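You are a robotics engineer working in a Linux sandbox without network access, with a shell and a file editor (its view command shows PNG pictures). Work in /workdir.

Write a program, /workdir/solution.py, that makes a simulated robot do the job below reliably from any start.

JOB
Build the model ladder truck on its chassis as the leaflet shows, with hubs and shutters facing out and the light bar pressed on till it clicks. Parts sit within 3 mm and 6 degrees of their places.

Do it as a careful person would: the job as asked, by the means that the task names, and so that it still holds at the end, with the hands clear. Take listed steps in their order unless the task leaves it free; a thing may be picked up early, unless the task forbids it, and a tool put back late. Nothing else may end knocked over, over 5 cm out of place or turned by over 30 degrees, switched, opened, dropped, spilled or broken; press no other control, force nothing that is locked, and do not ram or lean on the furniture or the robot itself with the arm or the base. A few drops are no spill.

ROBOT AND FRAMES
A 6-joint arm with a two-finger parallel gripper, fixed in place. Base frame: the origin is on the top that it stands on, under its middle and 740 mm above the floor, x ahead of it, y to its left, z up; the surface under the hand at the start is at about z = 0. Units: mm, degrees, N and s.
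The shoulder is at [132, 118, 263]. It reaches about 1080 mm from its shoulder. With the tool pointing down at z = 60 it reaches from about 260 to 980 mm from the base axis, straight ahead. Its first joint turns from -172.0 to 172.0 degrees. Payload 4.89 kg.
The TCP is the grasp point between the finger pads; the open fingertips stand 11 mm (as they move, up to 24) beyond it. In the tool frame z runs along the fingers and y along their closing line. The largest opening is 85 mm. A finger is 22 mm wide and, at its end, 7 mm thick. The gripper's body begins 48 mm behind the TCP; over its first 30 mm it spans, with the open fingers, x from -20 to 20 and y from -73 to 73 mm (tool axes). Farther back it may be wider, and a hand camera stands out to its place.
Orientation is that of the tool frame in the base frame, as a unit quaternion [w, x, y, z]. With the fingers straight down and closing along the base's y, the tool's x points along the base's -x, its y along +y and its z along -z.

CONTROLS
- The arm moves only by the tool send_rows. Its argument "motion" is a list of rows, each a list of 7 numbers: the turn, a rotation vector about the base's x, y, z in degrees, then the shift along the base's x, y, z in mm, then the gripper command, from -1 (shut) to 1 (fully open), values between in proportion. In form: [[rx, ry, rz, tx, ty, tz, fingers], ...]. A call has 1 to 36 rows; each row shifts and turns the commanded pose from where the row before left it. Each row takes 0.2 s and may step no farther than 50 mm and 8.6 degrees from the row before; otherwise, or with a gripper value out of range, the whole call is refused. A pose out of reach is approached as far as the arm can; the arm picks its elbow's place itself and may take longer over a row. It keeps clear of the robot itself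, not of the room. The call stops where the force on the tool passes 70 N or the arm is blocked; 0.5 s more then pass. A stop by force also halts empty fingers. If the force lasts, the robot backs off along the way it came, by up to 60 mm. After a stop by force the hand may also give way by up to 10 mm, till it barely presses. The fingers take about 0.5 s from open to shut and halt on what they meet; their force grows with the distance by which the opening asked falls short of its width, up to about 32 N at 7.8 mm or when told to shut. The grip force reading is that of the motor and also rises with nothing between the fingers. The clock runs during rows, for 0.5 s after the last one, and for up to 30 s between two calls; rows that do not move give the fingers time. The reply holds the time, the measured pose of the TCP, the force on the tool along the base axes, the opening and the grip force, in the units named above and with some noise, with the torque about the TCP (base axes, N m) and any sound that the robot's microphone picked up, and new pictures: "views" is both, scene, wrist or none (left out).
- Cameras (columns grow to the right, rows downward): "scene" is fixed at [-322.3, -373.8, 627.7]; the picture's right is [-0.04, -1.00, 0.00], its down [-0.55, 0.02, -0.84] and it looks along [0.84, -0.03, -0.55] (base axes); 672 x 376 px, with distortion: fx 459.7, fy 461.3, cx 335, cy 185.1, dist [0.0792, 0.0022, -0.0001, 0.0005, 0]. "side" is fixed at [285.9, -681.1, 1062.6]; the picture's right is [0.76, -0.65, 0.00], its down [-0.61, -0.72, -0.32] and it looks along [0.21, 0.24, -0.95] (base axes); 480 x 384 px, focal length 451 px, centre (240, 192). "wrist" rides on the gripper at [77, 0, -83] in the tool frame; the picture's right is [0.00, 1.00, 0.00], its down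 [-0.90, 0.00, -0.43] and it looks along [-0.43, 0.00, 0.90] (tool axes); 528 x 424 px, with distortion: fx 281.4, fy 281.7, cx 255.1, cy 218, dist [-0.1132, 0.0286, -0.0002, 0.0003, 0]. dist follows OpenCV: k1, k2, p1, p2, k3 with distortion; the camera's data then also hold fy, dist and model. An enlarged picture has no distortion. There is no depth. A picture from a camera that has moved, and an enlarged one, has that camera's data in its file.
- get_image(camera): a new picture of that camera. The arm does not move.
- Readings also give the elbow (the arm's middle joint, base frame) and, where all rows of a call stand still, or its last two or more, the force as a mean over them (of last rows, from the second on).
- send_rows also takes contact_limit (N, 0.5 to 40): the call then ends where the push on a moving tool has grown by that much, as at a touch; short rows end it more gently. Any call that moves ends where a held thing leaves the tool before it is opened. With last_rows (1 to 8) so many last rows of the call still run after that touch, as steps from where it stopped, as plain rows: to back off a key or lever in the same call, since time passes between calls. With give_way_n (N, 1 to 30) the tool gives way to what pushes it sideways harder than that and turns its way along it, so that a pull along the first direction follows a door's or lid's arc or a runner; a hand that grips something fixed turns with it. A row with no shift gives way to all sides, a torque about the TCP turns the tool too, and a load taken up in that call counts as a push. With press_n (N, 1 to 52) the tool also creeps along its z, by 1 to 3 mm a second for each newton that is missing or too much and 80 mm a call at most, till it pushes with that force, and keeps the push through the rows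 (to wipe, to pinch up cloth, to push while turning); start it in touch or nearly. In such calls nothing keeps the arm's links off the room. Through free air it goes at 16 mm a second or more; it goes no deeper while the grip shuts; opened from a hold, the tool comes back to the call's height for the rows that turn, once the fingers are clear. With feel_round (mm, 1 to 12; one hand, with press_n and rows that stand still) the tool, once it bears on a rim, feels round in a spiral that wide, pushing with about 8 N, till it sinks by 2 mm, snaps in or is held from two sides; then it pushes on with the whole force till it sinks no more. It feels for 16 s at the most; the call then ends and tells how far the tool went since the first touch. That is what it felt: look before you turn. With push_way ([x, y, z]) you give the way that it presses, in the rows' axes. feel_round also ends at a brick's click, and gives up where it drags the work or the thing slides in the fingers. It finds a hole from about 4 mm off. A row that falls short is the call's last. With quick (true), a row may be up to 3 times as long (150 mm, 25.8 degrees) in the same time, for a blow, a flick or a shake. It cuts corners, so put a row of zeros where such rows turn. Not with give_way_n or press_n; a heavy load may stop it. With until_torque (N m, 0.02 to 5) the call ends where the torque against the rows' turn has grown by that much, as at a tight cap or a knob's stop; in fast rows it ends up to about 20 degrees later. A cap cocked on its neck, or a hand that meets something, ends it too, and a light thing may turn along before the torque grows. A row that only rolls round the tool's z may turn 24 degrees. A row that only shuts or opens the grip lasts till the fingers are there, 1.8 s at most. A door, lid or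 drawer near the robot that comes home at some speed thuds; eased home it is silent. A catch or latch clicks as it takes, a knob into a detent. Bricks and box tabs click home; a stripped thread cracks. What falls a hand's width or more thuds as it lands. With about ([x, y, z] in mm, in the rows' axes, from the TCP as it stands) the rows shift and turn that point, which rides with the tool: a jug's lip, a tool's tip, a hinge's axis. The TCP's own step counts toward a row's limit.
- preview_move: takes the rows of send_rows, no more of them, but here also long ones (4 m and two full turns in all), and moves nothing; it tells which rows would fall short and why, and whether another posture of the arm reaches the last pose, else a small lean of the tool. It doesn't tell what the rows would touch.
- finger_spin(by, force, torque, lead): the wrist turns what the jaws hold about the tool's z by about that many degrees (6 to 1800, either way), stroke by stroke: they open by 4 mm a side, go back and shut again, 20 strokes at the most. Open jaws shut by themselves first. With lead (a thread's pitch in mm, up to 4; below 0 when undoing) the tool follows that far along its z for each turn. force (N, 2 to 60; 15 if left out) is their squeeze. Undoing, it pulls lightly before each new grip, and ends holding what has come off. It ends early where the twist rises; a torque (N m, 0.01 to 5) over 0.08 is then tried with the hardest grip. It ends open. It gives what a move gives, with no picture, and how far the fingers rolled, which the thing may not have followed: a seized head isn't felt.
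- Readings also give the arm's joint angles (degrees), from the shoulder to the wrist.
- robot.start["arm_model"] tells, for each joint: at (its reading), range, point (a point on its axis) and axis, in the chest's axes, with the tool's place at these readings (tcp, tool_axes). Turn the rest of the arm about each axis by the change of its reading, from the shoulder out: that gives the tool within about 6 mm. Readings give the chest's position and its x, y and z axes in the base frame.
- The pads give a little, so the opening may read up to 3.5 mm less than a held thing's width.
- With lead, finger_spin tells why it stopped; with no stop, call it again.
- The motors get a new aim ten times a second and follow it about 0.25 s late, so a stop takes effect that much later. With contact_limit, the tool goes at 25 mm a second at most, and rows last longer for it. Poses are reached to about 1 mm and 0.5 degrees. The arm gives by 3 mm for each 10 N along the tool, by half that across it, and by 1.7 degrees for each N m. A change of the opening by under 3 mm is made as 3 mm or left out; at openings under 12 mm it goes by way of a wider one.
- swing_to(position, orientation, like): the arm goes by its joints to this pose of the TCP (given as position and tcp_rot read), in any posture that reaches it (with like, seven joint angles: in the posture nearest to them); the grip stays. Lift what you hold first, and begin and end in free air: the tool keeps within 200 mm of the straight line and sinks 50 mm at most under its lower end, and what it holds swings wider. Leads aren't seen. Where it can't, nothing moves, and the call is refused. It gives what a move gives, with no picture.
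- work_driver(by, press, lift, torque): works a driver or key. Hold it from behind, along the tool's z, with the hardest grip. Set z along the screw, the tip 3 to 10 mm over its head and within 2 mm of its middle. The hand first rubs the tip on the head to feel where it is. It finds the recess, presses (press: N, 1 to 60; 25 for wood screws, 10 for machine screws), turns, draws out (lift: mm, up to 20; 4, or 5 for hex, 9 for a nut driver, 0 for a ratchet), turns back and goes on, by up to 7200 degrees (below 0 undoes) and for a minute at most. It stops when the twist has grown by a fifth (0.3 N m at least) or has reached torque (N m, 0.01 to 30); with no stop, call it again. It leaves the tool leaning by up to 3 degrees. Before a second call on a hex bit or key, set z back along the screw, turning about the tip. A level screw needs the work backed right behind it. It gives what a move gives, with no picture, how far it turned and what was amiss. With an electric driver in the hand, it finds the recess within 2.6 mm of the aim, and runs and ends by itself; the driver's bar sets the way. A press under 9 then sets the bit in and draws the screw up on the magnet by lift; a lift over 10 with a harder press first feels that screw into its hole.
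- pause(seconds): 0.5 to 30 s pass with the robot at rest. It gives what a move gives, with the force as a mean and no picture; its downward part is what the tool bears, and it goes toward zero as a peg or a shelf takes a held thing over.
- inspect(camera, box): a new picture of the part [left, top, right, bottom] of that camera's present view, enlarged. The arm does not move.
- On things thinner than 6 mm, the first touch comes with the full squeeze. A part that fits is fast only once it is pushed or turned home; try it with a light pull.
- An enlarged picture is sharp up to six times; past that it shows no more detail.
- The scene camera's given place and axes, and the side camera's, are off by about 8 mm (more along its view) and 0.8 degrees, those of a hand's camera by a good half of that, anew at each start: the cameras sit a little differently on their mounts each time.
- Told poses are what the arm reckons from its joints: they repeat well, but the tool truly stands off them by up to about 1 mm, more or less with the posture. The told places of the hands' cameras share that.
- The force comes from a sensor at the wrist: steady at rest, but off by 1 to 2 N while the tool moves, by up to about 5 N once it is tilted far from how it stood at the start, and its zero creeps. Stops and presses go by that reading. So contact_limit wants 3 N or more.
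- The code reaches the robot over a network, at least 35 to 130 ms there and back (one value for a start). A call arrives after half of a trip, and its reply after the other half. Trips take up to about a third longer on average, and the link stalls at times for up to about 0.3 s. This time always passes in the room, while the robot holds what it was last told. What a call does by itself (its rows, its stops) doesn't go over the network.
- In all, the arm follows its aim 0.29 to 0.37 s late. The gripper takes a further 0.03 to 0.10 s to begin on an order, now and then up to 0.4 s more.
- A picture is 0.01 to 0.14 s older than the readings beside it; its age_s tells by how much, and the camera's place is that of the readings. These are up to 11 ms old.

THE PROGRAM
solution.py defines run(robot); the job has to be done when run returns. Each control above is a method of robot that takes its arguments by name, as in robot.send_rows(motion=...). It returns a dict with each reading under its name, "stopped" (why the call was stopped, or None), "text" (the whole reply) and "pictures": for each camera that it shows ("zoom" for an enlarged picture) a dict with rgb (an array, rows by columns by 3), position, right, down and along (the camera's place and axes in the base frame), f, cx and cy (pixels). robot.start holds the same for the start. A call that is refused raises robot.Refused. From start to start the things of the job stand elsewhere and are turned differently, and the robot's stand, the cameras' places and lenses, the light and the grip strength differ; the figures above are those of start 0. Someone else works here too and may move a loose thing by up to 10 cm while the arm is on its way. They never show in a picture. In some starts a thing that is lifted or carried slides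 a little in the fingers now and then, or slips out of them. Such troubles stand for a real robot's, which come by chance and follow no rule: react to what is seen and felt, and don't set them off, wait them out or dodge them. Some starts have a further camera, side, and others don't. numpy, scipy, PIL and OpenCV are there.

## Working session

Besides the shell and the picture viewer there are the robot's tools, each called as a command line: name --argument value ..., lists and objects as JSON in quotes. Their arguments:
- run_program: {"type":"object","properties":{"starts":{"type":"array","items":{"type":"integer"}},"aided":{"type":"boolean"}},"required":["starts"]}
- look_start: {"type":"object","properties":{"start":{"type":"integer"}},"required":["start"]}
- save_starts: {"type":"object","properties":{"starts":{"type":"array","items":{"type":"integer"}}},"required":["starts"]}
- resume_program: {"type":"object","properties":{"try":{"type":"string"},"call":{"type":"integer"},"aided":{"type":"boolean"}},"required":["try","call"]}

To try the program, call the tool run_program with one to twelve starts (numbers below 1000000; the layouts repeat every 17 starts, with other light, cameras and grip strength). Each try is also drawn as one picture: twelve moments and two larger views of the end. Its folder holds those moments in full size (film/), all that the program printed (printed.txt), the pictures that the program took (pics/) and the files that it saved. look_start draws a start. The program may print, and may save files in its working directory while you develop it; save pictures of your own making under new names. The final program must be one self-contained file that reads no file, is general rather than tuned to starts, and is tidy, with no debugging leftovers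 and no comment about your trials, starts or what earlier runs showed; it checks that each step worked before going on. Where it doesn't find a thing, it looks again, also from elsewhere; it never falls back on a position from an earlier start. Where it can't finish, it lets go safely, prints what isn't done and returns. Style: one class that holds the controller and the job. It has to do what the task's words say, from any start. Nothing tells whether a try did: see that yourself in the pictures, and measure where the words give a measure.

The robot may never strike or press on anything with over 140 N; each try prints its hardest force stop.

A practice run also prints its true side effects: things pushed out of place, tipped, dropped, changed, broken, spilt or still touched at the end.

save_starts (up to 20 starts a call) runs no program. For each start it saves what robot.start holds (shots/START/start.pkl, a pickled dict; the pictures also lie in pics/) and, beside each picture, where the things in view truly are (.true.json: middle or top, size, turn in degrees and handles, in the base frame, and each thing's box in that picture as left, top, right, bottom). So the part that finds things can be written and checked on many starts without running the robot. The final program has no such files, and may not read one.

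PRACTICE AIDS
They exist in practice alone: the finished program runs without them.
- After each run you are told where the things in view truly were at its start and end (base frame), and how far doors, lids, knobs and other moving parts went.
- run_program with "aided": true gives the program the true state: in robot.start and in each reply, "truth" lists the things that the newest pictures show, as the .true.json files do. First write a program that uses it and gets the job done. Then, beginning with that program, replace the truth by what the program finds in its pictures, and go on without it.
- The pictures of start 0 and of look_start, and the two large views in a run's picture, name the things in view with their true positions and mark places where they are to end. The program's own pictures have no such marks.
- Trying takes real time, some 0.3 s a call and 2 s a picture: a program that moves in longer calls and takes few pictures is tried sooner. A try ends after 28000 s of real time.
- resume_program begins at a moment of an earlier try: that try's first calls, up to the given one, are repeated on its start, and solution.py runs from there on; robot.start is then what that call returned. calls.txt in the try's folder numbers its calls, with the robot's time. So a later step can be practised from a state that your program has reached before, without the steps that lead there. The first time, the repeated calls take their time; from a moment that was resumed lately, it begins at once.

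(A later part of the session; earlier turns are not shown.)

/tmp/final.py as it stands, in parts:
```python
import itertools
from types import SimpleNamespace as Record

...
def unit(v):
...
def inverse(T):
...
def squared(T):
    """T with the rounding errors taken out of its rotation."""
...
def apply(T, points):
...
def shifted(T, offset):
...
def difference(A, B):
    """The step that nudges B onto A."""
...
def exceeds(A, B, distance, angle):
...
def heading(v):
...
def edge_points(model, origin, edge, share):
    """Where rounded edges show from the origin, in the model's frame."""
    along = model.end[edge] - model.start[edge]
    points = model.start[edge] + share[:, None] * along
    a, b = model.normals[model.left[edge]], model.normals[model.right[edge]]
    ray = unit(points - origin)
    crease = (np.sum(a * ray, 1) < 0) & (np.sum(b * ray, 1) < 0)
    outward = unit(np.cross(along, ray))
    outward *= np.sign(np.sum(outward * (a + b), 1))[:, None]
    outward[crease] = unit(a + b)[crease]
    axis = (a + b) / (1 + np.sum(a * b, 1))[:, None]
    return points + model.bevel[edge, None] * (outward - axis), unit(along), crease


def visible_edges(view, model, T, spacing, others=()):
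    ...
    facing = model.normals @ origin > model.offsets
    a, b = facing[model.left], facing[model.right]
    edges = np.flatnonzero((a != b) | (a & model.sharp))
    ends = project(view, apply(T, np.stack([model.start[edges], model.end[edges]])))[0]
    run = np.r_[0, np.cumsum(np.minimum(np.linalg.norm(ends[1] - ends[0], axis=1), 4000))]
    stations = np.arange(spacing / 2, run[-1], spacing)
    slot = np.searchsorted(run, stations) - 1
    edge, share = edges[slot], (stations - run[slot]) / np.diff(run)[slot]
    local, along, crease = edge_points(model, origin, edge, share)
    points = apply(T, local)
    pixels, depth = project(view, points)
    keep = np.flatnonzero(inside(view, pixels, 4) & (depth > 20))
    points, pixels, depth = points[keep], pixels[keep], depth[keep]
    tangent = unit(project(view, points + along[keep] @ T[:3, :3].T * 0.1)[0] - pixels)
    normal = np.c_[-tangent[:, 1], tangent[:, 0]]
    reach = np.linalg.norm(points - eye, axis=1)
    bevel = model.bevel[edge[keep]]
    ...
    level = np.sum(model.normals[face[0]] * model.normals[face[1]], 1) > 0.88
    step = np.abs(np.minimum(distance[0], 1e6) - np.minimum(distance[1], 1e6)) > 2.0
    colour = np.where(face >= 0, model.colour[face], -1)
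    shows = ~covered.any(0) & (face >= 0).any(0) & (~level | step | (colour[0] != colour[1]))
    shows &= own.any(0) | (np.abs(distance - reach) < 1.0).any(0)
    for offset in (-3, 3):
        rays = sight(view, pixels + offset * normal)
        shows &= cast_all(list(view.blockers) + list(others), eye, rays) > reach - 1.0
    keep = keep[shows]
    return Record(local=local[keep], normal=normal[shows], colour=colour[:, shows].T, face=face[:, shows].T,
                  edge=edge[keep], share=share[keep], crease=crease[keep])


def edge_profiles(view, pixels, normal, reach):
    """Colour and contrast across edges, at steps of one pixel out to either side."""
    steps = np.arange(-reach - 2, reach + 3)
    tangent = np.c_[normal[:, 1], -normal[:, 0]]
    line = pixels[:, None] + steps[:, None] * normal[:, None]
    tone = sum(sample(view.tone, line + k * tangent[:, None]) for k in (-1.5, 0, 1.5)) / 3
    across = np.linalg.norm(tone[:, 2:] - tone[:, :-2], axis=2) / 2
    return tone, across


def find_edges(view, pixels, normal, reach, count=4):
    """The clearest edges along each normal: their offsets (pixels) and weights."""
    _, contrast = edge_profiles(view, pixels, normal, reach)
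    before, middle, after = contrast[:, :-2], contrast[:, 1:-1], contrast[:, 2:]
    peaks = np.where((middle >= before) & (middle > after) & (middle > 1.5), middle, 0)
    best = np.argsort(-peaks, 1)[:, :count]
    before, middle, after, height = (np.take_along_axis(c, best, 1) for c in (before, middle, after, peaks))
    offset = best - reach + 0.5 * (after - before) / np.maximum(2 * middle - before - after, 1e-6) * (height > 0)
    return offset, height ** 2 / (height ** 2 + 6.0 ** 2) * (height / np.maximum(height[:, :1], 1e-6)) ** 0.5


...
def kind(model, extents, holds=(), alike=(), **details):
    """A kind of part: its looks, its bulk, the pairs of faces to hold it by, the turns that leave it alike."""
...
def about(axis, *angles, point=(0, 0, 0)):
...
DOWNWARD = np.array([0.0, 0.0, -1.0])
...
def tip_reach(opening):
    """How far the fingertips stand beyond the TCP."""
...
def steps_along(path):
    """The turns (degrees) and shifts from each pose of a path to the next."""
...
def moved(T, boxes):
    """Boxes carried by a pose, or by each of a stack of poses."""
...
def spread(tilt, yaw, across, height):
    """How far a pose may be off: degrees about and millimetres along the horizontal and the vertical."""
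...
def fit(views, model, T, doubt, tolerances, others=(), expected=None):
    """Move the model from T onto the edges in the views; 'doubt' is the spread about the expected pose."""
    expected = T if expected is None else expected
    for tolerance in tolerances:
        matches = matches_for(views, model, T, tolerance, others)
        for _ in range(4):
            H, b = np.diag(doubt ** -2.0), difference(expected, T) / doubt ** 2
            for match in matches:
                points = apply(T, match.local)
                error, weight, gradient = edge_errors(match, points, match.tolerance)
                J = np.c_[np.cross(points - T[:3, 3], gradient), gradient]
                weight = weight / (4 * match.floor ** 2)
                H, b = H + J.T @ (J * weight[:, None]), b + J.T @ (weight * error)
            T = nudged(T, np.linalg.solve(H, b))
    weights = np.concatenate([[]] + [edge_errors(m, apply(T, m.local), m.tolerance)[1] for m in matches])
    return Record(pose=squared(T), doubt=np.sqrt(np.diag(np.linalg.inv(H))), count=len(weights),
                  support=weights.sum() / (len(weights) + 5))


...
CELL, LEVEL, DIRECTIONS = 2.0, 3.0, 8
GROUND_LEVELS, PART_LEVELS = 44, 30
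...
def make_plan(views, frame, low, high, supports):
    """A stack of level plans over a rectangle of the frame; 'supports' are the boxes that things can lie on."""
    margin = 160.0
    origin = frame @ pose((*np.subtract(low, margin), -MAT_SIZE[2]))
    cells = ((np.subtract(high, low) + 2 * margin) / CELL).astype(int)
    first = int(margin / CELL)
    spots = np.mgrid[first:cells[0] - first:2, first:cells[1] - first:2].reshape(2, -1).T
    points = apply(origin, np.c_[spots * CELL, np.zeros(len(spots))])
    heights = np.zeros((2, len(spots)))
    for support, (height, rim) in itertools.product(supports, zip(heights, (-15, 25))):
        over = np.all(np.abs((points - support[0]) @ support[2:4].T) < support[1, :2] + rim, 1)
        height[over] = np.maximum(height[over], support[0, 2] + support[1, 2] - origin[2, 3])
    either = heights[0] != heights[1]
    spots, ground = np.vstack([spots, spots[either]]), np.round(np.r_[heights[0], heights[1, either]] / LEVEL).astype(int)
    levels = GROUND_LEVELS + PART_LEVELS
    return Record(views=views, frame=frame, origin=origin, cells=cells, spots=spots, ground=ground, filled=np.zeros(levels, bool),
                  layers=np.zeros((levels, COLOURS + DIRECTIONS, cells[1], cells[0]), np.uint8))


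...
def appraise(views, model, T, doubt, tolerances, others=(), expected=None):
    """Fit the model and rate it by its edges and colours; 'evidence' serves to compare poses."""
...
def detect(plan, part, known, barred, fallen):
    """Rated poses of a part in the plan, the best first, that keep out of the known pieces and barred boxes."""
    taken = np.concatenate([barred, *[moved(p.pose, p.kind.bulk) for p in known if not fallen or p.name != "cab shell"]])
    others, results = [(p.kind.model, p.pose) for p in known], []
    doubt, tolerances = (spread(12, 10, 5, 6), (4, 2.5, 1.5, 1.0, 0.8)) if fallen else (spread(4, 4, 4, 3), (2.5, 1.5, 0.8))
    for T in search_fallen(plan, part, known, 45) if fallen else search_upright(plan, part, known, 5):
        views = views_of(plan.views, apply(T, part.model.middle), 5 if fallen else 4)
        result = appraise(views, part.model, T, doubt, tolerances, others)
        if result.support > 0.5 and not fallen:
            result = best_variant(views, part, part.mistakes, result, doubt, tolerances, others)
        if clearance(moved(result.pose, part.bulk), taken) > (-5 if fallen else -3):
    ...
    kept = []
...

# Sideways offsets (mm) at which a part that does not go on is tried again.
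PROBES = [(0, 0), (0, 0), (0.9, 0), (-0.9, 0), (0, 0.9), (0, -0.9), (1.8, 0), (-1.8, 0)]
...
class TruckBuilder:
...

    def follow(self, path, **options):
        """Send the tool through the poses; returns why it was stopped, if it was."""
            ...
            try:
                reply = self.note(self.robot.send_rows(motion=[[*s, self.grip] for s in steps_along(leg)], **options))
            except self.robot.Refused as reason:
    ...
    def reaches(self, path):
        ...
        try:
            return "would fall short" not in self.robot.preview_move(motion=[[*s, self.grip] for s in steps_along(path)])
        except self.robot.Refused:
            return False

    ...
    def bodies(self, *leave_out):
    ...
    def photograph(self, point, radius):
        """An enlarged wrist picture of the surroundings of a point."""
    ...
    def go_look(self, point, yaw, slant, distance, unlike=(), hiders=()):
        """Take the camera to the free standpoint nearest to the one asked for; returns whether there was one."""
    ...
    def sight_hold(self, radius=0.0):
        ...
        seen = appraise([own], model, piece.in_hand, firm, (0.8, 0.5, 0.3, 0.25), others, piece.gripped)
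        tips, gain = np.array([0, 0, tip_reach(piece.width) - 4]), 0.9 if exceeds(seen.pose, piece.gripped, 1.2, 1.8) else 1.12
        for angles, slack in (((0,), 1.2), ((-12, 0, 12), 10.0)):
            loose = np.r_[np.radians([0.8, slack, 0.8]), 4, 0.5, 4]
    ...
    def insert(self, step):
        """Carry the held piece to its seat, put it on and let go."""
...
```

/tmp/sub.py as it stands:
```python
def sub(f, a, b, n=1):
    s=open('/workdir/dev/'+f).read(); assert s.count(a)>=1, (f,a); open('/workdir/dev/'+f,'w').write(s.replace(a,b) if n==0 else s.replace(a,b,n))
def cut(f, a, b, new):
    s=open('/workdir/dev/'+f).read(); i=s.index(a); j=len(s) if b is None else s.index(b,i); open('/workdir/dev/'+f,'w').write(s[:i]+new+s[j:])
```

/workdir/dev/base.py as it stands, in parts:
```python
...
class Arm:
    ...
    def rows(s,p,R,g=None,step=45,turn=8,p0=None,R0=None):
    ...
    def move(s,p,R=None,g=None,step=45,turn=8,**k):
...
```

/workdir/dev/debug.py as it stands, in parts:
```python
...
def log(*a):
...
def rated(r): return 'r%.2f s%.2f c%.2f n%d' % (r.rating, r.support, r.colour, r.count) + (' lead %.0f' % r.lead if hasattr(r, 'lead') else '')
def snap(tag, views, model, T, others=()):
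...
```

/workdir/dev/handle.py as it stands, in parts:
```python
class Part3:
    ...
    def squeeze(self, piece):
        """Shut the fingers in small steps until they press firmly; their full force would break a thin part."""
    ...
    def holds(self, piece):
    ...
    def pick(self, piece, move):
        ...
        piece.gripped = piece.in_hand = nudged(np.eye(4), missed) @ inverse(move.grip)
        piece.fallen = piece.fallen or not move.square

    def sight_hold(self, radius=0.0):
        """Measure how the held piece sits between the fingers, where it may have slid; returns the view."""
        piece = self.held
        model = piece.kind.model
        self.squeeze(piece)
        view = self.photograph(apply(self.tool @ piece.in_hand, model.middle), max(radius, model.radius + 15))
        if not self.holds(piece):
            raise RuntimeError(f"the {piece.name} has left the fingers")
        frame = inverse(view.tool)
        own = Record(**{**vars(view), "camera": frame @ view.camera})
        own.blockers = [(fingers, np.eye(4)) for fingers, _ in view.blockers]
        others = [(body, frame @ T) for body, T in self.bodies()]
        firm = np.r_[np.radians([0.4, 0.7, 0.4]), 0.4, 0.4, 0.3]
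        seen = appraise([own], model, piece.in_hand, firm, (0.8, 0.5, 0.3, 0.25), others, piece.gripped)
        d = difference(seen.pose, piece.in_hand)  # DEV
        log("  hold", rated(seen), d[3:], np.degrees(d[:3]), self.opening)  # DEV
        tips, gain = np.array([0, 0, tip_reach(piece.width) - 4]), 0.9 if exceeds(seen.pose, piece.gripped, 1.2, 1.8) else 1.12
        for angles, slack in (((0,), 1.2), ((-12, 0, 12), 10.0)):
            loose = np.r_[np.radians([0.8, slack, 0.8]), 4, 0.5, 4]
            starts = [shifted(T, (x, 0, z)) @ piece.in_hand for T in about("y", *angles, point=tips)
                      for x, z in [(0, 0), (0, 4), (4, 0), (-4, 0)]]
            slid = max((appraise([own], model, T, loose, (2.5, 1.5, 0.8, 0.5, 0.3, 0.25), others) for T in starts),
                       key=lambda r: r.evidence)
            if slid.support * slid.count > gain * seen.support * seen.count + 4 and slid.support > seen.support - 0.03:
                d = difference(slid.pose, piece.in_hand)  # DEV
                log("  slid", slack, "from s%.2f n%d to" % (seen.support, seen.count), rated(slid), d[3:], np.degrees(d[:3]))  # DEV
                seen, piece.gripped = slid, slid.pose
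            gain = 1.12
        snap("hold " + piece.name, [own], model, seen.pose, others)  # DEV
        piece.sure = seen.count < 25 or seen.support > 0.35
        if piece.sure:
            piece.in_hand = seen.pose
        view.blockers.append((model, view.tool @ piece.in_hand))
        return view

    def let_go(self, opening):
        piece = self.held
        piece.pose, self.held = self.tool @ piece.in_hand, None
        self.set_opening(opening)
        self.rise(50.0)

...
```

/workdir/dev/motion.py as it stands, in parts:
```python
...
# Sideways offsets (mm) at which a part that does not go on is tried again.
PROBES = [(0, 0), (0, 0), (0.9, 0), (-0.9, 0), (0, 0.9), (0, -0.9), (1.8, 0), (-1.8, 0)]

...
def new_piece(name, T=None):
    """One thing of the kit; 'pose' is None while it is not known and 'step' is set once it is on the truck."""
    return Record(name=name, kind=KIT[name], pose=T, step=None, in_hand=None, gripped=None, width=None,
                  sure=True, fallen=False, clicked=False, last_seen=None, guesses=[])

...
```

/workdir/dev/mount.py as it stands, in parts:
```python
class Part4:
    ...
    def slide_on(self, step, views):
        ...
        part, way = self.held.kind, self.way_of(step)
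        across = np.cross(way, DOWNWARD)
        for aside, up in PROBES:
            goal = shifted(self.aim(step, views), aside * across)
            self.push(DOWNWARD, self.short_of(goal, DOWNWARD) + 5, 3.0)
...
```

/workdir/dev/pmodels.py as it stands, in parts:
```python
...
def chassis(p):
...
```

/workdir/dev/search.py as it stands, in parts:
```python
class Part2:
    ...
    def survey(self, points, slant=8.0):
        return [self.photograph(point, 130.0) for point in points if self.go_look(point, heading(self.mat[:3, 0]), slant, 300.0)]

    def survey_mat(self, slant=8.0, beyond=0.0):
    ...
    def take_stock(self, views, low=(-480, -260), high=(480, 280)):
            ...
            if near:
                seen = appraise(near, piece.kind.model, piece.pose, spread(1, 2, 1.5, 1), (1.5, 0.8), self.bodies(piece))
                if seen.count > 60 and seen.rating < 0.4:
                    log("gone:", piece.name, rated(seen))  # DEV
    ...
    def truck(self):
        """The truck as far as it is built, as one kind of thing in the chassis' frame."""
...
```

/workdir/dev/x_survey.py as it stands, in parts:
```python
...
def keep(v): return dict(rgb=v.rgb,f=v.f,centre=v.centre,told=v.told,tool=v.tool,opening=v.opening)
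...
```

```bash
cd /workdir && python - <<'E'
import sys; sys.path.insert(0,'dev')
from sub import *
sub('geom.py','import itertools\n','''"""Build the model ladder truck.

The parts are found and measured by fitting models of them to the wrist camera's pictures. Each is taken with a grip
that also fits at its seat (by way of the mat if it has to be gripped anew), felt on to its pegs and then measured in
place. Lengths are in mm, angles in degrees, and poses are 4 x 4 matrices in the base frame unless said otherwise.
"""
import itertools
''')
sub('geom.py',"(outward - axis), unit(along), crease","(outward - axis), unit(along)")
sub('geom.py',"local, along, crease = edge_points","local, along = edge_points")
cut('geom.py',"    keep = keep[shows]\n","\n\ndef edge_profiles","    return Record(local=local[keep[shows]], normal=normal[shows])\n")
sub('geom.py','''def edge_profiles(view, pixels, normal, reach):
    """Colour and contrast across''','''def edge_contrast(view, pixels, normal, reach):
    """Contrast across''')
sub('geom.py','''    across = np.linalg.norm(tone[:, 2:] - tone[:, :-2], axis=2) / 2
    return tone, across
''','''    return np.linalg.norm(tone[:, 2:] - tone[:, :-2], axis=2) / 2
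''')
sub('geom.py',"_, contrast = edge_profiles(","contrast = edge_contrast(")
sub('fit.py','''    return Record(pose=squared(T), doubt=np.sqrt(np.diag(np.linalg.inv(H))), count=len(weights),
                  support=weights.sum() / (len(weights) + 5))''','''    return Record(pose=squared(T), count=len(weights), support=weights.sum() / (len(weights) + 5))''')
sub('detect.py','''    spots, ground = np.vstack([spots, spots[either]]), np.round(np.r_[heights[0], heights[1, either]] / LEVEL).astype(int)
    levels = GROUND_LEVELS + PART_LEVELS
    return Record(views=views, frame=frame, origin=origin, cells=cells, spots=spots, ground=ground, filled=np.zeros(levels, bool),
''','''    ground = np.round(np.r_[heights[0], heights[1, either]] / LEVEL).astype(int)
    levels = GROUND_LEVELS + PART_LEVELS
    return Record(views=views, frame=frame, origin=origin, cells=cells, spots=np.vstack([spots, spots[either]]),
                  ground=ground, filled=np.zeros(levels, bool),
''')
sub('detect.py','''    taken = np.concatenate([barred, *[moved(p.pose, p.kind.bulk) for p in known if not fallen or p.name != "cab shell"]])
''','''    filled = [p for p in known if not fallen or p.name != "cab shell"]
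    taken = np.concatenate([barred, *[moved(p.pose, p.kind.bulk) for p in filled]])
''')
sub('detect.py','''    doubt, tolerances = (spread(12, 10, 5, 6), (4, 2.5, 1.5, 1.0, 0.8)) if fallen else (spread(4, 4, 4, 3), (2.5, 1.5, 0.8))
''','''    doubt = spread(12, 10, 5, 6) if fallen else spread(4, 4, 4, 3)
    tolerances = (4, 2.5, 1.5, 1.0, 0.8) if fallen else (2.5, 1.5, 0.8)
''')
sub('motion.py','''        try:
            return "would fall short" not in self.robot.preview_move(motion=[[*s, self.grip] for s in steps_along(path)])
''','''        try:
            return "would fall short" not in self.robot.preview_move(motion=self.rows(path))
''')
sub('motion.py',"send_rows(motion=[[*s, self.grip] for s in steps_along(leg)], **options)","send_rows(motion=self.rows(leg), **options)")
sub('motion.py','''    def follow(self, path''','''    def rows(self, path):
        return [[*step, self.grip] for step in steps_along(path)]

    def follow(self, path''')
sub('search.py','''        return [self.photograph(point, 130.0) for point in points if self.go_look(point, heading(self.mat[:3, 0]), slant, 300.0)]
''','''        """Views of the points from above."""
        yaw = heading(self.mat[:3, 0])
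        return [self.photograph(point, 130.0) for point in points if self.go_look(point, yaw, slant, 300.0)]
''')
sub('search.py','''                seen = appraise(near, piece.kind.model, piece.pose, spread(1, 2, 1.5, 1), (1.5, 0.8), self.bodies(piece))
''','''                others = self.bodies(piece)
                seen = appraise(near, piece.kind.model, piece.pose, spread(1, 2, 1.5, 1), (1.5, 0.8), others)
''')
sub('handle.py','''        tips, gain = np.array([0, 0, tip_reach(piece.width) - 4]), 0.9 if exceeds(seen.pose, piece.gripped, 1.2, 1.8) else 1.12
''','''        tips = np.array([0, 0, tip_reach(piece.width) - 4])
        gain = 0.9 if exceeds(seen.pose, piece.gripped, 1.2, 1.8) else 1.12
''')
sub('motion.py',"# Sideways offsets (mm) at which a part that does not go on is tried again.","# Offsets (mm) across its way at which a part is tried on its seat, until it goes on.")
E
python dev/lint.py; python dev/build.py; grep -n "match.colour\|\.face\b\|\.doubt\b" solution.py | head -3
```

```text
2190 lines; unused ['__init__']
classes ['TruckBuilder']
undefined set()
fields never read set()
```

run_program --starts '[0,10,13,14,15,16]' --aided true

```text
start 0: the program ran to its end; ended at 1404 s after 1004 calls; force stops 0; side effects: none; picture: runs/027_start0/film.png
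truly, at the start (base frame, mm): model truck chassis middle [590.0, -358.0, 34.0], turned -45.0 degrees; model wheel middle [450.0, -364.0, 23.0], turned -45.0 degrees; model wheel middle [494.0, -408.0, 23.0], turned -45.0 degrees; model wheel middle [538.0, -452.0, 23.0], turned -45.0 degrees; model wheel middle [582.0, -496.0, 23.0], turned -45.0 degrees; silver bumper middle [367.0, -85.0, 18.0], turned -142.0 degrees; cab floor middle [467.0, -180.0, 24.0], turned 180.0 degrees; red cab shell middle [385.0, -260.0, 28.0], turned -62.0 degrees; white cab roof middle [227.0, -309.0, 18.0], turned -110.0 degrees; silver pump house middle [195.0, -228.0, 30.0], turned 103.0 degrees; blue water tank middle [791.0, -503.0, 26.0], turned -45.0 degrees; red side locker middle [750.0, -544.0, 23.0], turned -45.0 degrees; red side locker middle [668.0, -575.0, 23.0], turned 62.0 degrees; silver top deck middle [714.0, -715.0, 17.0], turned 100.0 degrees; yellow ladder pivot middle [533.0, -604.0, 24.0], turned -31.0 degrees; black ladder rest middle [337.0, -106.0, 22.0], turned 40.0 degrees
truly, at the end (base frame, mm): model truck chassis middle [603.0, -346.0, 34.0], turned -38.0 degrees; model wheel middle [531.0, -321.0, 37.0], turned -38.0 degrees; model wheel middle [561.0, -283.0, 37.0], turned 142.0 degrees; model wheel middle [659.0, -360.0, 37.0], turned -38.0 degrees; model wheel middle [629.0, -397.0, 37.0], turned 142.0 degrees; silver bumper middle [515.0, -277.0, 48.0], turned -40.0 degrees; cab floor middle [546.0, -302.0, 68.0], turned -38.0 degrees; red cab shell middle [546.0, -302.0, 75.0], turned -38.0 degrees; white cab roof middle [546.0, -302.0, 99.0], turned -38.0 degrees; silver pump house middle [584.0, -332.0, 74.0], turned 141.0 degrees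; blue water tank middle [643.0, -379.0, 70.0], turned -38.0 degrees; red side locker middle [630.0, -396.0, 67.0], turned -38.0 degrees; red side locker middle [658.0, -362.0, 67.0], turned 141.0 degrees; silver top deck middle [643.0, -378.0, 89.0], turned -38.0 degrees; yellow ladder pivot middle [668.0, -398.0, 105.0], turned -38.0 degrees; black ladder rest middle [583.0, -332.0, 102.0], turned 141.0 degrees
At the wheel: the hand met something 2 mm before its goal.
At the cab roof: the cab roof has slipped out of the fingers.
The truck is built.

start 10: the program ran to its end; ended at 1234 s after 935 calls; force stops 0; side effects: none; picture: runs/027_start10/film.png
truly, at the start (base frame, mm): model truck chassis middle [661.0, -428.0, 34.0], turned -45.0 degrees; model wheel middle [521.0, -435.0, 23.0], turned -45.0 degrees; model wheel middle [565.0, -479.0, 23.0], turned -45.0 degrees; model wheel middle [609.0, -522.0, 23.0], turned -45.0 degrees; model wheel middle [653.0, -566.0, 23.0], turned -45.0 degrees; silver bumper middle [443.0, -336.0, 18.0], turned 135.0 degrees; cab floor middle [503.0, -274.0, 24.0], turned -55.0 degrees; red cab shell middle [399.0, -293.0, 28.0], turned -134.0 degrees; white cab roof middle [339.0, -386.0, 18.0], turned -104.0 degrees; silver pump house middle [397.0, -484.0, 30.0], turned 48.0 degrees; blue water tank middle [729.0, -653.0, 26.0], turned -49.0 degrees; red side locker middle [821.0, -614.0, 23.0], turned -45.0 degrees; red side locker middle [787.0, -648.0, 23.0], turned -45.0 degrees; silver top deck middle [747.0, -785.0, 17.0], turned -60.0 degrees; yellow ladder pivot middle [606.0, -689.0, 24.0], turned -47.0 degrees; black ladder rest middle [307.0, -303.0, 22.0], turned -160.0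 degrees
truly, at the end (base frame, mm): model truck chassis middle [661.0, -428.0, 34.0], turned -45.0 degrees; model wheel middle [593.0, -394.0, 37.0], turned -45.0 degrees; model wheel middle [626.0, -361.0, 37.0], turned 135.0 degrees; model wheel middle [681.0, -482.0, 37.0], turned 135.0 degrees; model wheel middle [714.0, -448.0, 37.0], turned -45.0 degrees; silver bumper middle [582.0, -349.0, 48.0], turned -46.0 degrees; cab floor middle [610.0, -378.0, 68.0], turned -45.0 degrees; red cab shell middle [610.0, -378.0, 75.0], turned -45.0 degrees; white cab roof middle [610.0, -379.0, 99.0], turned -45.0 degrees; silver pump house middle [644.0, -411.0, 74.0], turned 135.0 degrees; blue water tank middle [697.0, -465.0, 70.0], turned -45.0 degrees; red side locker middle [713.0, -450.0, 67.0], turned 135.0 degrees; red side locker middle [681.0, -481.0, 67.0], turned -45.0 degrees; silver top deck middle [697.0, -466.0, 89.0], turned -45.0 degrees; yellow ladder pivot middle [719.0, -488.0, 105.0], turned 135.0 degrees; black ladder rest middle [643.0, -411.0, 102.0], turned -45.0 degrees
The truck is built.

start 13: the program ran to its end; ended at 1858 s after 1292 calls; force stops 0; side effects: none; picture: runs/027_start13/film.png
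truly, at the start (base frame, mm): model truck chassis middle [554.0, -322.0, 34.0], turned -45.0 degrees; model wheel middle [415.0, -329.0, 23.0], turned -45.0 degrees; model wheel middle [459.0, -373.0, 23.0], turned -45.0 degrees; model wheel middle [503.0, -416.0, 23.0], turned -45.0 degrees; model wheel middle [547.0, -460.0, 23.0], turned -45.0 degrees; silver bumper middle [325.0, -194.0, 18.0], turned 128.0 degrees; cab floor middle [292.0, -70.0, 24.0], turned 50.0 degrees; red cab shell middle [233.0, -230.0, 28.0], turned -112.0 degrees; white cab roof middle [418.0, -118.0, 18.0], turned -37.0 degrees; silver pump house middle [315.0, -414.0, 30.0], turned 3.0 degrees; blue water tank middle [841.0, -499.0, 26.0], turned 171.0 degrees; red side locker middle [715.0, -508.0, 23.0], turned -45.0 degrees; red side locker middle [681.0, -542.0, 23.0], turned -45.0 degrees; silver top deck middle [631.0, -592.0, 17.0], turned -45.0 degrees; yellow ladder pivot middle [554.0, -649.0, 24.0], turned -143.0 degrees; black ladder rest middle [207.0, -144.0, 22.0], turned 19.0 degrees
truly, at the end (base frame, mm): model truck chassis middle [554.0, -323.0, 34.0], turned -45.0 degrees; model wheel middle [487.0, -289.0, 37.0], turned -45.0 degrees; model wheel middle [520.0, -255.0, 37.0], turned 135.0 degrees; model wheel middle [574.0, -376.0, 37.0], turned 135.0 degrees; model wheel middle [608.0, -342.0, 37.0], turned -45.0 degrees; silver bumper middle [475.0, -243.0, 48.0], turned -45.0 degrees; cab floor middle [504.0, -272.0, 68.0], turned -45.0 degrees; red cab shell middle [504.0, -272.0, 75.0], turned -46.0 degrees; white cab roof middle [503.0, -272.0, 99.0], turned -46.0 degrees; silver pump house middle [537.0, -305.0, 74.0], turned -45.0 degrees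; blue water tank middle [591.0, -360.0, 70.0], turned 135.0 degrees; red side locker middle [575.0, -376.0, 67.0], turned -45.0 degrees; red side locker middle [607.0, -344.0, 67.0], turned 135.0 degrees; silver top deck middle [591.0, -359.0, 89.0], turned -45.0 degrees; yellow ladder pivot middle [613.0, -382.0, 105.0], turned 135.0 degrees; black ladder rest middle [537.0, -305.0, 102.0], turned -45.0 degrees
At the locker: the locker has slipped out of the fingers.
At the locker: the locker has slipped out of the fingers.
At the locker: the locker has slipped out of the fingers.
At the deck: the deck has slipped out of the fingers.
The truck is built.

start 14: the program ran to its end; ended at 1550 s after 1074 calls; force stops 0; side effects: none; picture: runs/027_start14/film.png
truly, at the start (base frame, mm): model truck chassis middle [590.0, -429.0, 34.0], turned -45.0 degrees; model wheel middle [450.0, -435.0, 23.0], turned -45.0 degrees; model wheel middle [494.0, -479.0, 23.0], turned -45.0 degrees; model wheel middle [538.0, -522.0, 23.0], turned -45.0 degrees; model wheel middle [582.0, -566.0, 23.0], turned -45.0 degrees; silver bumper middle [476.0, -281.0, 18.0], turned -45.0 degrees; cab floor middle [416.0, -232.0, 24.0], turned -45.0 degrees; red cab shell middle [349.0, -298.0, 28.0], turned -45.0 degrees; white cab roof middle [288.0, -387.0, 18.0], turned 158.0 degrees; silver pump house middle [213.0, -274.0, 30.0], turned 104.0 degrees; blue water tank middle [839.0, -600.0, 26.0], turned -74.0 degrees; red side locker middle [750.0, -614.0, 23.0], turned -45.0 degrees; red side locker middle [715.0, -639.0, 23.0], turned -56.0 degrees; silver top deck middle [667.0, -698.0, 17.0], turned -45.0 degrees; yellow ladder pivot middle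 [559.0, -714.0, 24.0], turned -118.0 degrees; black ladder rest middle [345.0, -178.0, 22.0], turned -3.0 degrees
truly, at the end (base frame, mm): model truck chassis middle [590.0, -428.0, 34.0], turned -45.0 degrees; model wheel middle [522.0, -394.0, 37.0], turned -45.0 degrees; model wheel middle [556.0, -361.0, 37.0], turned 135.0 degrees; model wheel middle [610.0, -482.0, 37.0], turned 135.0 degrees; model wheel middle [643.0, -449.0, 37.0], turned -45.0 degrees; silver bumper middle [511.0, -349.0, 48.0], turned -45.0 degrees; cab floor middle [539.0, -378.0, 68.0], turned -45.0 degrees; red cab shell middle [538.0, -378.0, 75.0], turned -45.0 degrees; white cab roof middle [538.0, -378.0, 99.0], turned -45.0 degrees; silver pump house middle [573.0, -412.0, 74.0], turned 135.0 degrees; blue water tank middle [627.0, -465.0, 70.0], turned -45.0 degrees; red side locker middle [642.0, -449.0, 67.0], turned 135.0 degrees; red side locker middle [611.0, -481.0, 67.0], turned -45.0 degrees; silver top deck middle [627.0, -466.0, 89.0], turned -45.0 degrees; yellow ladder pivot middle [650.0, -489.0, 105.0], turned 135.0 degrees; black ladder rest middle [573.0, -412.0, 102.0], turned 135.0 degrees
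At the bumper: the bumper is not where it was.
At the locker: the locker has slipped out of the fingers.
The truck is built.

start 15: the program ran to its end; ended at 1341 s after 991 calls; force stops 0; side effects: none; picture: runs/027_start15/film.png
truly, at the start (base frame, mm): model truck chassis middle [554.0, -393.0, 34.0], turned -45.0 degrees; model wheel middle [415.0, -399.0, 23.0], turned -45.0 degrees; model wheel middle [459.0, -443.0, 23.0], turned -45.0 degrees; model wheel middle [503.0, -487.0, 23.0], turned -45.0 degrees; model wheel middle [547.0, -531.0, 23.0], turned -45.0 degrees; silver bumper middle [457.0, -223.0, 18.0], turned 170.0 degrees; cab floor middle [380.0, -197.0, 24.0], turned -45.0 degrees; red cab shell middle [183.0, -282.0, 28.0], turned 139.0 degrees; white cab roof middle [252.0, -391.0, 18.0], turned 153.0 degrees; silver pump house middle [337.0, -99.0, 30.0], turned 8.0 degrees; blue water tank middle [800.0, -546.0, 26.0], turned 53.0 degrees; red side locker middle [715.0, -579.0, 23.0], turned -45.0 degrees; red side locker middle [681.0, -613.0, 23.0], turned -45.0 degrees; silver top deck middle [668.0, -714.0, 17.0], turned -43.0 degrees; yellow ladder pivot middle [583.0, -733.0, 24.0], turned 85.0 degrees; black ladder rest middle [330.0, -361.0, 22.0], turned 81.0 degrees
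truly, at the end (base frame, mm): model truck chassis middle [555.0, -393.0, 34.0], turned -45.0 degrees; model wheel middle [487.0, -359.0, 37.0], turned -45.0 degrees; model wheel middle [520.0, -326.0, 37.0], turned 135.0 degrees; model wheel middle [575.0, -447.0, 37.0], turned 135.0 degrees; model wheel middle [608.0, -413.0, 37.0], turned -45.0 degrees; silver bumper middle [476.0, -314.0, 48.0], turned -45.0 degrees; cab floor middle [504.0, -343.0, 68.0], turned -45.0 degrees; red cab shell middle [504.0, -343.0, 75.0], turned -45.0 degrees; white cab roof middle [504.0, -342.0, 99.0], turned -45.0 degrees; silver pump house middle [538.0, -376.0, 74.0], turned -45.0 degrees; blue water tank middle [591.0, -429.0, 70.0], turned 135.0 degrees; red side locker middle [575.0, -446.0, 67.0], turned -45.0 degrees; red side locker middle [607.0, -414.0, 67.0], turned 135.0 degrees; silver top deck middle [591.0, -429.0, 89.0], turned -45.0 degrees; yellow ladder pivot middle [613.0, -451.0, 105.0], turned -46.0 degrees; black ladder rest middle [538.0, -376.0, 102.0], turned -46.0 degrees
At the cab shell: the cab shell is not where it was.
The truck is built.

start 16: the program ran to its end; ended at 1189 s after 892 calls; force stops 0; side effects: none; picture: runs/027_start16/film.png
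truly, at the start (base frame, mm): model truck chassis middle [625.0, -393.0, 34.0], turned -45.0 degrees; model wheel middle [486.0, -399.0, 23.0], turned -45.0 degrees; model wheel middle [530.0, -443.0, 23.0], turned -45.0 degrees; model wheel middle [573.0, -487.0, 23.0], turned -45.0 degrees; model wheel middle [617.0, -531.0, 23.0], turned -45.0 degrees; silver bumper middle [452.0, -269.0, 18.0], turned 102.0 degrees; cab floor middle [343.0, -173.0, 24.0], turned 7.0 degrees; red cab shell middle [365.0, -349.0, 28.0], turned 135.0 degrees; white cab roof middle [480.0, -153.0, 18.0], turned 72.0 degrees; silver pump house middle [305.0, -395.0, 30.0], turned 129.0 degrees; blue water tank middle [884.0, -564.0, 26.0], turned -165.0 degrees; red side locker middle [786.0, -579.0, 23.0], turned -45.0 degrees; red side locker middle [752.0, -613.0, 23.0], turned -45.0 degrees; silver top deck middle [646.0, -659.0, 17.0], turned -136.0 degrees; yellow ladder pivot middle [711.0, -739.0, 24.0], turned 4.0 degrees; black ladder rest middle [361.0, -452.0, 22.0], turned -25.0 degrees
truly, at the end (base frame, mm): model truck chassis middle [625.0, -393.0, 34.0], turned -45.0 degrees; model wheel middle [558.0, -359.0, 37.0], turned -45.0 degrees; model wheel middle [591.0, -325.0, 37.0], turned 135.0 degrees; model wheel middle [645.0, -447.0, 37.0], turned 135.0 degrees; model wheel middle [679.0, -413.0, 37.0], turned -45.0 degrees; silver bumper middle [546.0, -314.0, 48.0], turned -45.0 degrees; cab floor middle [574.0, -342.0, 68.0], turned -45.0 degrees; red cab shell middle [574.0, -342.0, 75.0], turned -45.0 degrees; white cab roof middle [574.0, -342.0, 99.0], turned -45.0 degrees; silver pump house middle [608.0, -376.0, 74.0], turned 135.0 degrees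; blue water tank middle [662.0, -430.0, 70.0], turned -45.0 degrees; red side locker middle [678.0, -414.0, 67.0], turned 135.0 degrees; red side locker middle [646.0, -446.0, 67.0], turned -45.0 degrees; silver top deck middle [662.0, -429.0, 89.0], turned -45.0 degrees; yellow ladder pivot middle [684.0, -452.0, 105.0], turned -46.0 degrees; black ladder rest middle [608.0, -376.0, 102.0], turned 135.0 degrees
The truck is built.
```

```bash
cd /workdir; for s in 0 13 14 15; do python dev/sum.py 027_start$s | cut -c1-170 | grep -v "heard: snap\|stopped in row"; done
```

```text
# 027_start0
  wheel 165 slid 10.0 from s0.67 n17 to r0.64 s0.70 c0.92 n26 [-5.56 0.07 3.25] [ 0.05 -6.84 0.02]
  wheel 177 slid 10.0 from s0.52 n53 to r0.64 s0.67 c0.95 n53 [0.58 0.06 0.88] [0.04 3.33 0.04]
  wheel 190 TROUBLE the hand met something 2 mm before its goal
  wheel 196 slid 1.2 from s0.55 n133 to r0.64 s0.67 c0.96 n150 [ 5.29 -0.16 -5.07] [-0.1 2.27 -0.01]
  wheel 304 slid 10.0 from s0.51 n110 to r0.61 s0.64 c0.96 n115 [ 0.1 0. -0.51] [0.01 3.48 0. ]
  bell 425 slid 10.0 from s0.55 n39 to r0.62 s0.66 c0.93 n43 [ 1.03 -0.03 -1.83] [-0.04 0.36 0.01]
  cab roof 498 TROUBLE the cab roof has slipped out of the fingers
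  pump hou 591 slid 1.2 from s0.47 n167 to r0.74 s0.81 c0.92 n162 [-0.1 0.04 3.54] [-0.04 0.62 0.13]
  pump hou 600 rubbed, short 3.37 [-0.1 2.4 -1.9] [-0.07 -0.13 -3.43 -0.01 -0.03 -0.03]
  tank 629 slid 1.2 from s0.50 n130 to r0.76 s0.79 c0.96 n129 [ 0.29 -0.04 4.6 ] [-0.02 0.07 0.02]
  light ba 939 rubbed, short 3.62 [1.1 0.1 0.7] [ 0.25 0.14 -3.62 0.16 -0.04 0.08]
  end 1004 END real 1831 s
   wheel .44 0.6 | wheel .44 0.7 | wheel .51 0.5 | wheel .47 0.3 | bell .68 0.8 | locker .59 1.4 | locker .54 0.8 | ladder st 0.1 | pivot .72 0.8 | light bar .75 0.8 | up
# 027_start13
  locker 564 TROUBLE the locker has slipped out of the fingers
  locker 745 TROUBLE the locker has slipped out of the fingers
  locker 835 TROUBLE the locker has slipped out of the fingers
  deck 998 TROUBLE the deck has slipped out of the fingers
  end 1292 END real 2027 s
   wheel .46 0.2 | wheel .47 0.2 | wheel .40 0.6 | wheel .49 0.2 | bell .64 0.9 | locker .58 1.1 | locker .50 1.7 | ladder st 0.7 | pivot .71 0.6 | light bar .70 0.7 | up
# 027_start14
  bumper 260 TROUBLE the bumper is not where it was
  pump hou 517 rubbed, short 1.96 [-1.1 1.2 0.4] [-0.24 -0.21 -2.03 0.02 -0.04 0.05]
  tank 556 rubbed, short 4.52 [-1.4 2. 0.6] [-1.84 0.21 -4.14 -0.32 0.32 -0.29]
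  locker 642 TROUBLE the locker has slipped out of the fingers
  ladder r 881 slid 1.2 from s0.51 n90 to r0.68 s0.71 c0.95 n90 [-0.64 0.05 3.3 ] [0.05 0.07 0.08]
  lower la 971 rubbed, short 6.61 [ 0.3 -0.1 0.4] [-0.93 0.47 -6.62 -0.31 0.14 0.07]
  light ba 1010 rubbed, short 2.35 [0.1 0.2 7.8] [-0.36 0.89 -2.32 -0.25 0.28 0.06]
  end 1074 END real 1923 s
   wheel .45 0.4 | wheel .49 1.8 | wheel .59 0.4 | wheel .46 0.3 | bell .71 0.4 | locker .58 1.5 | locker .62 1.0 | ladder st 0.9 | pivot .75 1.2 | light bar .74 0.9 | up
# 027_start15
  cab shel 390 TROUBLE the cab shell is not where it was
  tank 542 plan w30+16 tip [-2.85 0. 6.39] dir [-0.26 0. -0.97] lean 15 cost 4.68 SNATCH
  tank 603 rubbed, short 4.12 [-2.6 1. 0.4] [ 0.04 0.46 -4.12 0.28 -0.16 -0.38]
  upper la 946 rubbed, short 7.45 [ 0.6 -0.2 3.2] [-0.45 -0.24 -7.46 -0.23 -0.17 -0.07]
  upper la 954 rubbed, short 7.2 [ 0.5 -0.5 2.7] [ 0.16 -0.03 -7.2 -0.11 -0.26 -0.12]
  upper la 962 rubbed, short 7.21 [ 0.5 -0.2 2.6] [-0.26 -0.4 -7.22 0.11 0.1 -0.1 ]
  upper la 969 rubbed, short 6.27 [ 0.3 -0.2 0. ] [-0.01 -0.17 -6.27 -0.14 -0.27 -0.2 ]
  end 991 END real 1840 s
   wheel .47 0.3 | wheel .43 0.3 | wheel .47 0.5 | wheel .41 0.3 | bell .67 0.3 | locker .54 1.0 | locker .57 1.4 | ladder st 0.8 | pivot .74 1.4 | light bar .73 0.9 | up
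```

```bash
cd /workdir && awk '$1>=146 && $1<=250' runs/027_start0/log.txt | cut -c1-150 | head -52; echo; awk '$1>=932 && $1<=980' runs/027_start15/log.txt | cut -c1-140 | grep -v "truck s"
```

```text
147   shut 28.0 4.8 of 28.0 at [-0.02  0.36 -0.17  0.35 -0.25  0.02] [-0.3 -0.5  0.2]
149   hold r0.73 s0.75 c0.97 n128 [ 0.    0.03 -0.06] [0.01 0.34 0.02] 28.0
152   hold r0.67 s0.68 c0.98 n73 [-0.04  0.01  0.02] [ 0.   -0.08 -0.01] 28.0
152   truck s0.81 n567 [ 0.18  0.92  0.69 -0.03 -0.    0.02]
157   hold r0.57 s0.61 c0.93 n70 [0.01 0.   0.  ] [ 0.   -0.04 -0.01] 28.0
157   truck s0.80 n1146 [ 0.07  0.17  0.13 -0.05  0.04 -0.01]
158   base at -1.41 [ 0.  -0.4  0.7]
161   at gate [ 0.03 -0.06 -0.3   0.32 -0.04 -0.3 ] [-0.2 -0.3  0.4]
163   hold r0.47 s0.53 c0.89 n44 [-0.06 -0.01  0.  ] [-0.   -0.07  0.01] 28.0
163   truck s0.77 n645 [-0.24  0.09  0.07 -0.01  0.02 -0.05]
163   short 5.72 [ 0.1 -0.5  0.4] [-5.65 -0.37  0.25  0.32 -0.04 -0.3 ]
165   hold r0.62 s0.67 c0.93 n17 [ 0.02 -0.02  0.01] [-0.   -0.06 -0.  ] 28.0
165   slid 10.0 from s0.67 n17 to r0.64 s0.70 c0.92 n26 [-5.56  0.07  3.25] [ 0.05 -6.84  0.02]
165   truck s0.76 n593 [ 0.09  0.23  0.03 -0.    0.02 -0.04]
165   short 1.3 [ 0.5 -0.1  0.9] [ 0.   -0.25  0.2   0.32 -0.04 -0.3 ]
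167   hold r0.65 s0.69 c0.94 n24 [-0.03  0.02 -0.01] [0.   0.07 0.  ] 28.0
167   truck s0.76 n576 [ 0.2   0.02  0.14 -0.01  0.    0.12]
167   short 1.09 [-2.8 -5.1  0.8] [ 0.43  0.17 -0.    0.3  -0.3  -0.3 ]
171   hold r0.44 s0.49 c0.89 n59 [-0.06 -0.   -0.  ] [-0.    0.21  0.  ] 28.0
171   truck s0.79 n580 [ 0.13  0.75 -0.04  0.    0.    0.29]
172   base at -4.69 [-0.3 -0.5  0. ]
175   at gate [-1.82  0.27  0.3   0.15 -0.28  0.12] [-3.9 -4.6  0.7]
177   hold r0.49 s0.52 c0.95 n53 [-0.   -0.   -0.01] [-0.   -0.02 -0.01] 28.0
177   slid 10.0 from s0.52 n53 to r0.64 s0.67 c0.95 n53 [0.58 0.06 0.88] [0.04 3.33 0.04]
177   truck s0.80 n574 [ 0.7   6.29  0.07 -0.02 -0.    2.51]
177   short 16.09 [-2.9 -4.4 -0.1] [-5.91  0.21 -0.24  0.15 -0.28  0.12]
179   hold r0.46 s0.51 c0.89 n67 [0.   0.03 0.02] [0.01 0.09 0.  ] 28.0
179   truck s0.79 n619 [ 0.18  0.63 -0.02  0.03  0.    0.26]
180   base at -4.09 [-2.  -1.5  0.5]
183   at gate [-0.88  0.58 -0.15 -0.2  -0.24  0.09] [-4.7 -4.6  1.9]
185   hold r0.65 s0.67 c0.96 n52 [ 0.03 -0.02  0.  ] [-0.01 -0.08 -0.  ] 28.0
185   truck s0.80 n578 [ 0.58  6.76  0.11 -0.01 -0.    2.41]
185   short 14.94 [-4.4 -4.4  2.2] [-5.94 -0.29 -0.69  0.17  0.05 -0.  ]
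187   hold r0.54 s0.61 c0.90 n61 [0.   0.02 0.  ] [0. 0. 0.] 28.0
187   truck s0.80 n582 [ 0.1   0.82 -0.17 -0.01  0.01  0.41]
188   base at -3.92 [-0.7 -1.3  0.2]
190 TROUBLE the hand met something 2 mm before its goal
196   hold r0.52 s0.55 c0.96 n133 [-0.08 -0.03 -0.01] [-0.01 -0.01  0.01] 28.0
196   slid 1.2 from s0.55 n133 to r0.64 s0.67 c0.96 n150 [ 5.29 -0.16 -5.07] [-0.1   2.27 -0.01]
201 put down wheel 0 1.05 [ 0.  -0.4  1.1]
209 examine wheel r0.69 s0.73 c0.94 n394 lead 78 [-0.11 -0.3  -0.65  0.77 -0.28 -0.55]
209 plan w28+14 tip [ 0. -6. 17.] dir [0. 0. 1.] lean 0 cost 3.58  
213 pick wheel r0.71 s0.79 c0.89 n220 [0.02 0.04 0.03 0.01 0.   0.01]
219   shut 28.0 4.8 of 28.0 at [ 0.31 -0.21 -0.33  0.47  0.08  0.02] [-0.3  0.3  0.1]
221   hold r0.60 s0.66 c0.91 n208 [-0.13  0.09 -0.07] [-0.02 -0.25  0.04] 28.0
224   hold r0.60 s0.67 c0.90 n113 [ 0.11 -0.    0.01] [ 0.04  0.22 -0.  ] 28.0
224   truck s0.70 n634 [-0.13  1.06 -0.18 -0.03  0.    0.8 ]
229   hold r0.53 s0.58 c0.91 n117 [0.02 0.02 0.  ] [ 0.    0.01 -0.01] 28.0
229   truck s0.72 n1092 [-0.   -0.03  0.   -0.02 -0.    0.  ]
230   base at -1.59 [-0.3 -0.7  0.6]
233   at gate [-0.09  0.15 -0.38  0.04 -0.04  0.3 ] [0.1 0.1 0.1]
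235   hold r0.57 s0.62 c0.91 n116 [ 0.    0.01 -0.01] [ 0.    0.05 -0.01] 28.0

933   hold r0.62 s0.72 c0.86 n461 [ 0.37  0.05 -0.16] [-0.02 -0.07  0.08] 20.4
936   hold r0.66 s0.72 c0.91 n454 [-0.17 -0.06  0.14] [-0.06  0.01 -0.05] 20.4
941   hold r0.62 s0.68 c0.91 n462 [ 0.18  0.01 -0.03] [ 0.23 -0.26  0.09] 20.4
944   touch, short 7.35 [0.6 0.2 0.5] [ 0.26 -0.23 -7.35 -0.38 -0.23  0.18]
946   rubbed, short 7.45 [ 0.6 -0.2  3.2] [-0.45 -0.24 -7.46 -0.23 -0.17 -0.07]
947   pushed, short 7.25 [0.6 0.4 1.6] [-0.52 -0.17 -7.26 -0.23 -0.17  0.04]
949   hold r0.64 s0.71 c0.90 n458 [-0.02 -0.06 -0.04] [ 0.12 -0.25  0.02] 20.4
952   touch, short 7.4 [0.1 0.1 1.1] [ 0.3  -0.03 -7.4  -0.21 -0.22  0.24]
954   rubbed, short 7.2 [ 0.5 -0.5  2.7] [ 0.16 -0.03 -7.2  -0.11 -0.26 -0.12]
955   pushed, short 7.3 [0.7 0.4 1.5] [ 0.02 -0.03 -7.3  -0.11 -0.26 -0.12]
957   hold r0.63 s0.71 c0.90 n462 [-0.01  0.03 -0.02] [-0.04 -0.03  0.  ] 20.4
960   touch, short 7.41 [ 0.1 -0.1  1.4] [-0.33 -0.19 -7.42 -0.04  0.04  0.05]
962   rubbed, short 7.21 [ 0.5 -0.2  2.6] [-0.26 -0.4  -7.22  0.11  0.1  -0.1 ]
963   pushed, short 7.21 [ 0.2 -0.4  0.8] [-0.33 -0.33 -7.22  0.1   0.36 -0.1 ]
965   hold r0.62 s0.69 c0.89 n468 [-0.04  0.05 -0.16] [-0.15 -0.51 -0.06] 20.4
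967   touch, short 6.97 [0.2 0.  1.8] [-0.35  0.04 -6.97 -0.1  -0.16  0.16]
969   rubbed, short 6.27 [ 0.3 -0.2  0. ] [-0.01 -0.17 -6.27 -0.14 -0.27 -0.2 ]
970   pushed, short -0.83 [0.9 0.3 1.4] [-0.29  0.25  0.83 -0.05 -0.05 -0.2 ]
970   centre [-0.36 -1.36]
977 check upper ladder r0.59 s0.73 c0.81 n742 lead 39 [ 0.07 -1.21 -0.31 -0.27  0.04  0.41]
977 ===== end
```

```bash
cd /workdir && python - <<'E'
import sys; sys.path.insert(0,'dev')
from sub import *
cut('handle.py','    def sight_hold(','    def let_go(','''    def sight_hold(self, radius=0.0):
        """Measure how the held piece sits between the fingers, where it may have slid; returns the view."""
        piece = self.held
        model = piece.kind.model
        self.squeeze(piece)
        view = self.photograph(apply(self.tool @ piece.in_hand, model.middle), max(radius, model.radius + 15))
        if not self.holds(piece):
            raise RuntimeError(f"the {piece.name} has left the fingers")
        frame = inverse(view.tool)
        own = Record(**{**vars(view), "camera": frame @ view.camera})
        own.blockers = [(fingers, np.eye(4)) for fingers, _ in view.blockers]
        others = [(body, frame @ T) for body, T in self.bodies()]
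        firm = np.r_[np.radians([0.4, 0.7, 0.4]), 0.4, 0.4, 0.3]
        seen = appraise([own], model, piece.in_hand, firm, (0.8, 0.5, 0.3, 0.25), others, piece.gripped)
        d = difference(seen.pose, piece.in_hand)  # DEV
        log("  hold", rated(seen), d[3:], np.degrees(d[:3]), self.opening)  # DEV
        tips = np.array([0, 0, tip_reach(piece.width) - 4])
        gain = 0.9 if exceeds(seen.pose, piece.gripped, 1.2, 1.8) else 1.12
        for angles, slack in (((0,), 1.2), ((-12, 0, 12), 10.0)):
            loose = np.r_[np.radians([0.8, slack, 0.8]), 4, 0.5, 4]
            starts = [shifted(T, (x, 0, z)) @ piece.in_hand for T in about("y", *angles, point=tips)
                      for x, z in [(0, 0), (0, 4), (4, 0), (-4, 0)]]
            slid = max((appraise([own], model, T, loose, (2.5, 1.5, 0.8, 0.5, 0.3, 0.25), others) for T in starts),
                       key=lambda r: r.evidence)
            uphill = (apply(slid.pose, model.middle) - piece.taken_at) @ self.tool[2, :3] > 1.0
            clearer = slid.count > 35 and slid.support > seen.support + (0.2 if uphill else -0.03)
            if slid.support * slid.count > gain * seen.support * seen.count + 4 and not clearer: log("  slid refused", "from s%.2f n%d to" % (seen.support, seen.count), rated(slid), difference(slid.pose, piece.in_hand)[3:], uphill)  # DEV
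            if clearer and slid.support * slid.count > gain * seen.support * seen.count + 4:
                d = difference(slid.pose, piece.in_hand)  # DEV
                log("  slid", slack, "from s%.2f n%d to" % (seen.support, seen.count), rated(slid), d[3:], np.degrees(d[:3]))  # DEV
                seen, piece.gripped = slid, slid.pose
            gain = 1.12
        snap("hold " + piece.name, [own], model, seen.pose, others)  # DEV
        piece.sure = seen.count < 25 or seen.support > 0.35
        if piece.sure:
            piece.in_hand = seen.pose
        view.blockers.append((model, view.tool @ piece.in_hand))
        return view

''')
sub('handle.py','''        piece.fallen = piece.fallen or not move.square
''','''        piece.taken_at = apply(piece.in_hand, model.middle)
        piece.fallen = piece.fallen or not move.square
''')
sub('motion.py','''in_hand=None, gripped=None, width=None,
                  sure=True,''','''in_hand=None, gripped=None, taken_at=None,
                  width=None, sure=True,''')
sub('motion.py','PROBES = [(0, 0), (0, 0), (0.9, 0), (-0.9, 0), (0, 0.9), (0, -0.9), (1.8, 0), (-1.8, 0)]',
 'PROBES = [(0, 0), (0, 0), (0.8, 0.8), (-0.8, -0.8), (0.8, -0.8), (-0.8, 0.8), (1.8, 0), (-1.8, 0)]')
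sub('mount.py','''        across = np.cross(way, DOWNWARD)
        for aside, up in PROBES:
''','''        across, berth = np.cross(way, DOWNWARD), self.chassis.pose
        for aside, up in PROBES:
            if exceeds(self.chassis.pose, berth, 12, 5):
                break
''')
E
python dev/lint.py; python dev/build.py; cat > dev/truth.py <<'E'
"""truth.py: paste-free check is not possible (truth is only in the reply); this prints the program's own last lines"""
E
rm dev/truth.py; ls runs/027_start0; cat runs/027_start0/printed.txt | cut -c1-300; cat dev/sum.py
```

```text
2195 lines; unused ['__init__']
classes ['TruckBuilder']
undefined set()
fields never read set()
calls.txt
ck
film
film.png
fits
log.txt
pics
printed.txt
solution.py
stock_527.pkl
tools.pkl
At the wheel: the hand met something 2 mm before its goal.
At the cab roof: the cab roof has slipped out of the fingers.
The truck is built.
"""sum.py run... : the notable lines of the logs"""
import sys,glob,re
for d in sorted(sum((glob.glob('/workdir/runs/%s*'%r) for r in sys.argv[1:]),[])):
    print('#',d.split('/')[-1]); step=''; fin=[]
    for l in open(d+'/log.txt'):
        l=l.rstrip()
        if '=====' in l: step=l.split('===== ')[1]
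        elif ' final ' in l: fin.append(re.sub(r'^\d+ final (.*?) r(\S+) .*\] \[(.*)\]$',lambda m:'%s %s %.1f'%(m[1][:9],m[2][1:],sum(float(x)**2 for x in m[3].split())**.5),l))
        elif re.search('TROUBLE|trouble|SNATCH|rubbed|>>|stopped|FAILED|Error|CRASH|slid|gone|find truck|pushed home|END',l): print(' ',step[:8],re.sub(r'\s+',' ',l)[:135])
    print('  ',' | '.join(fin))
```

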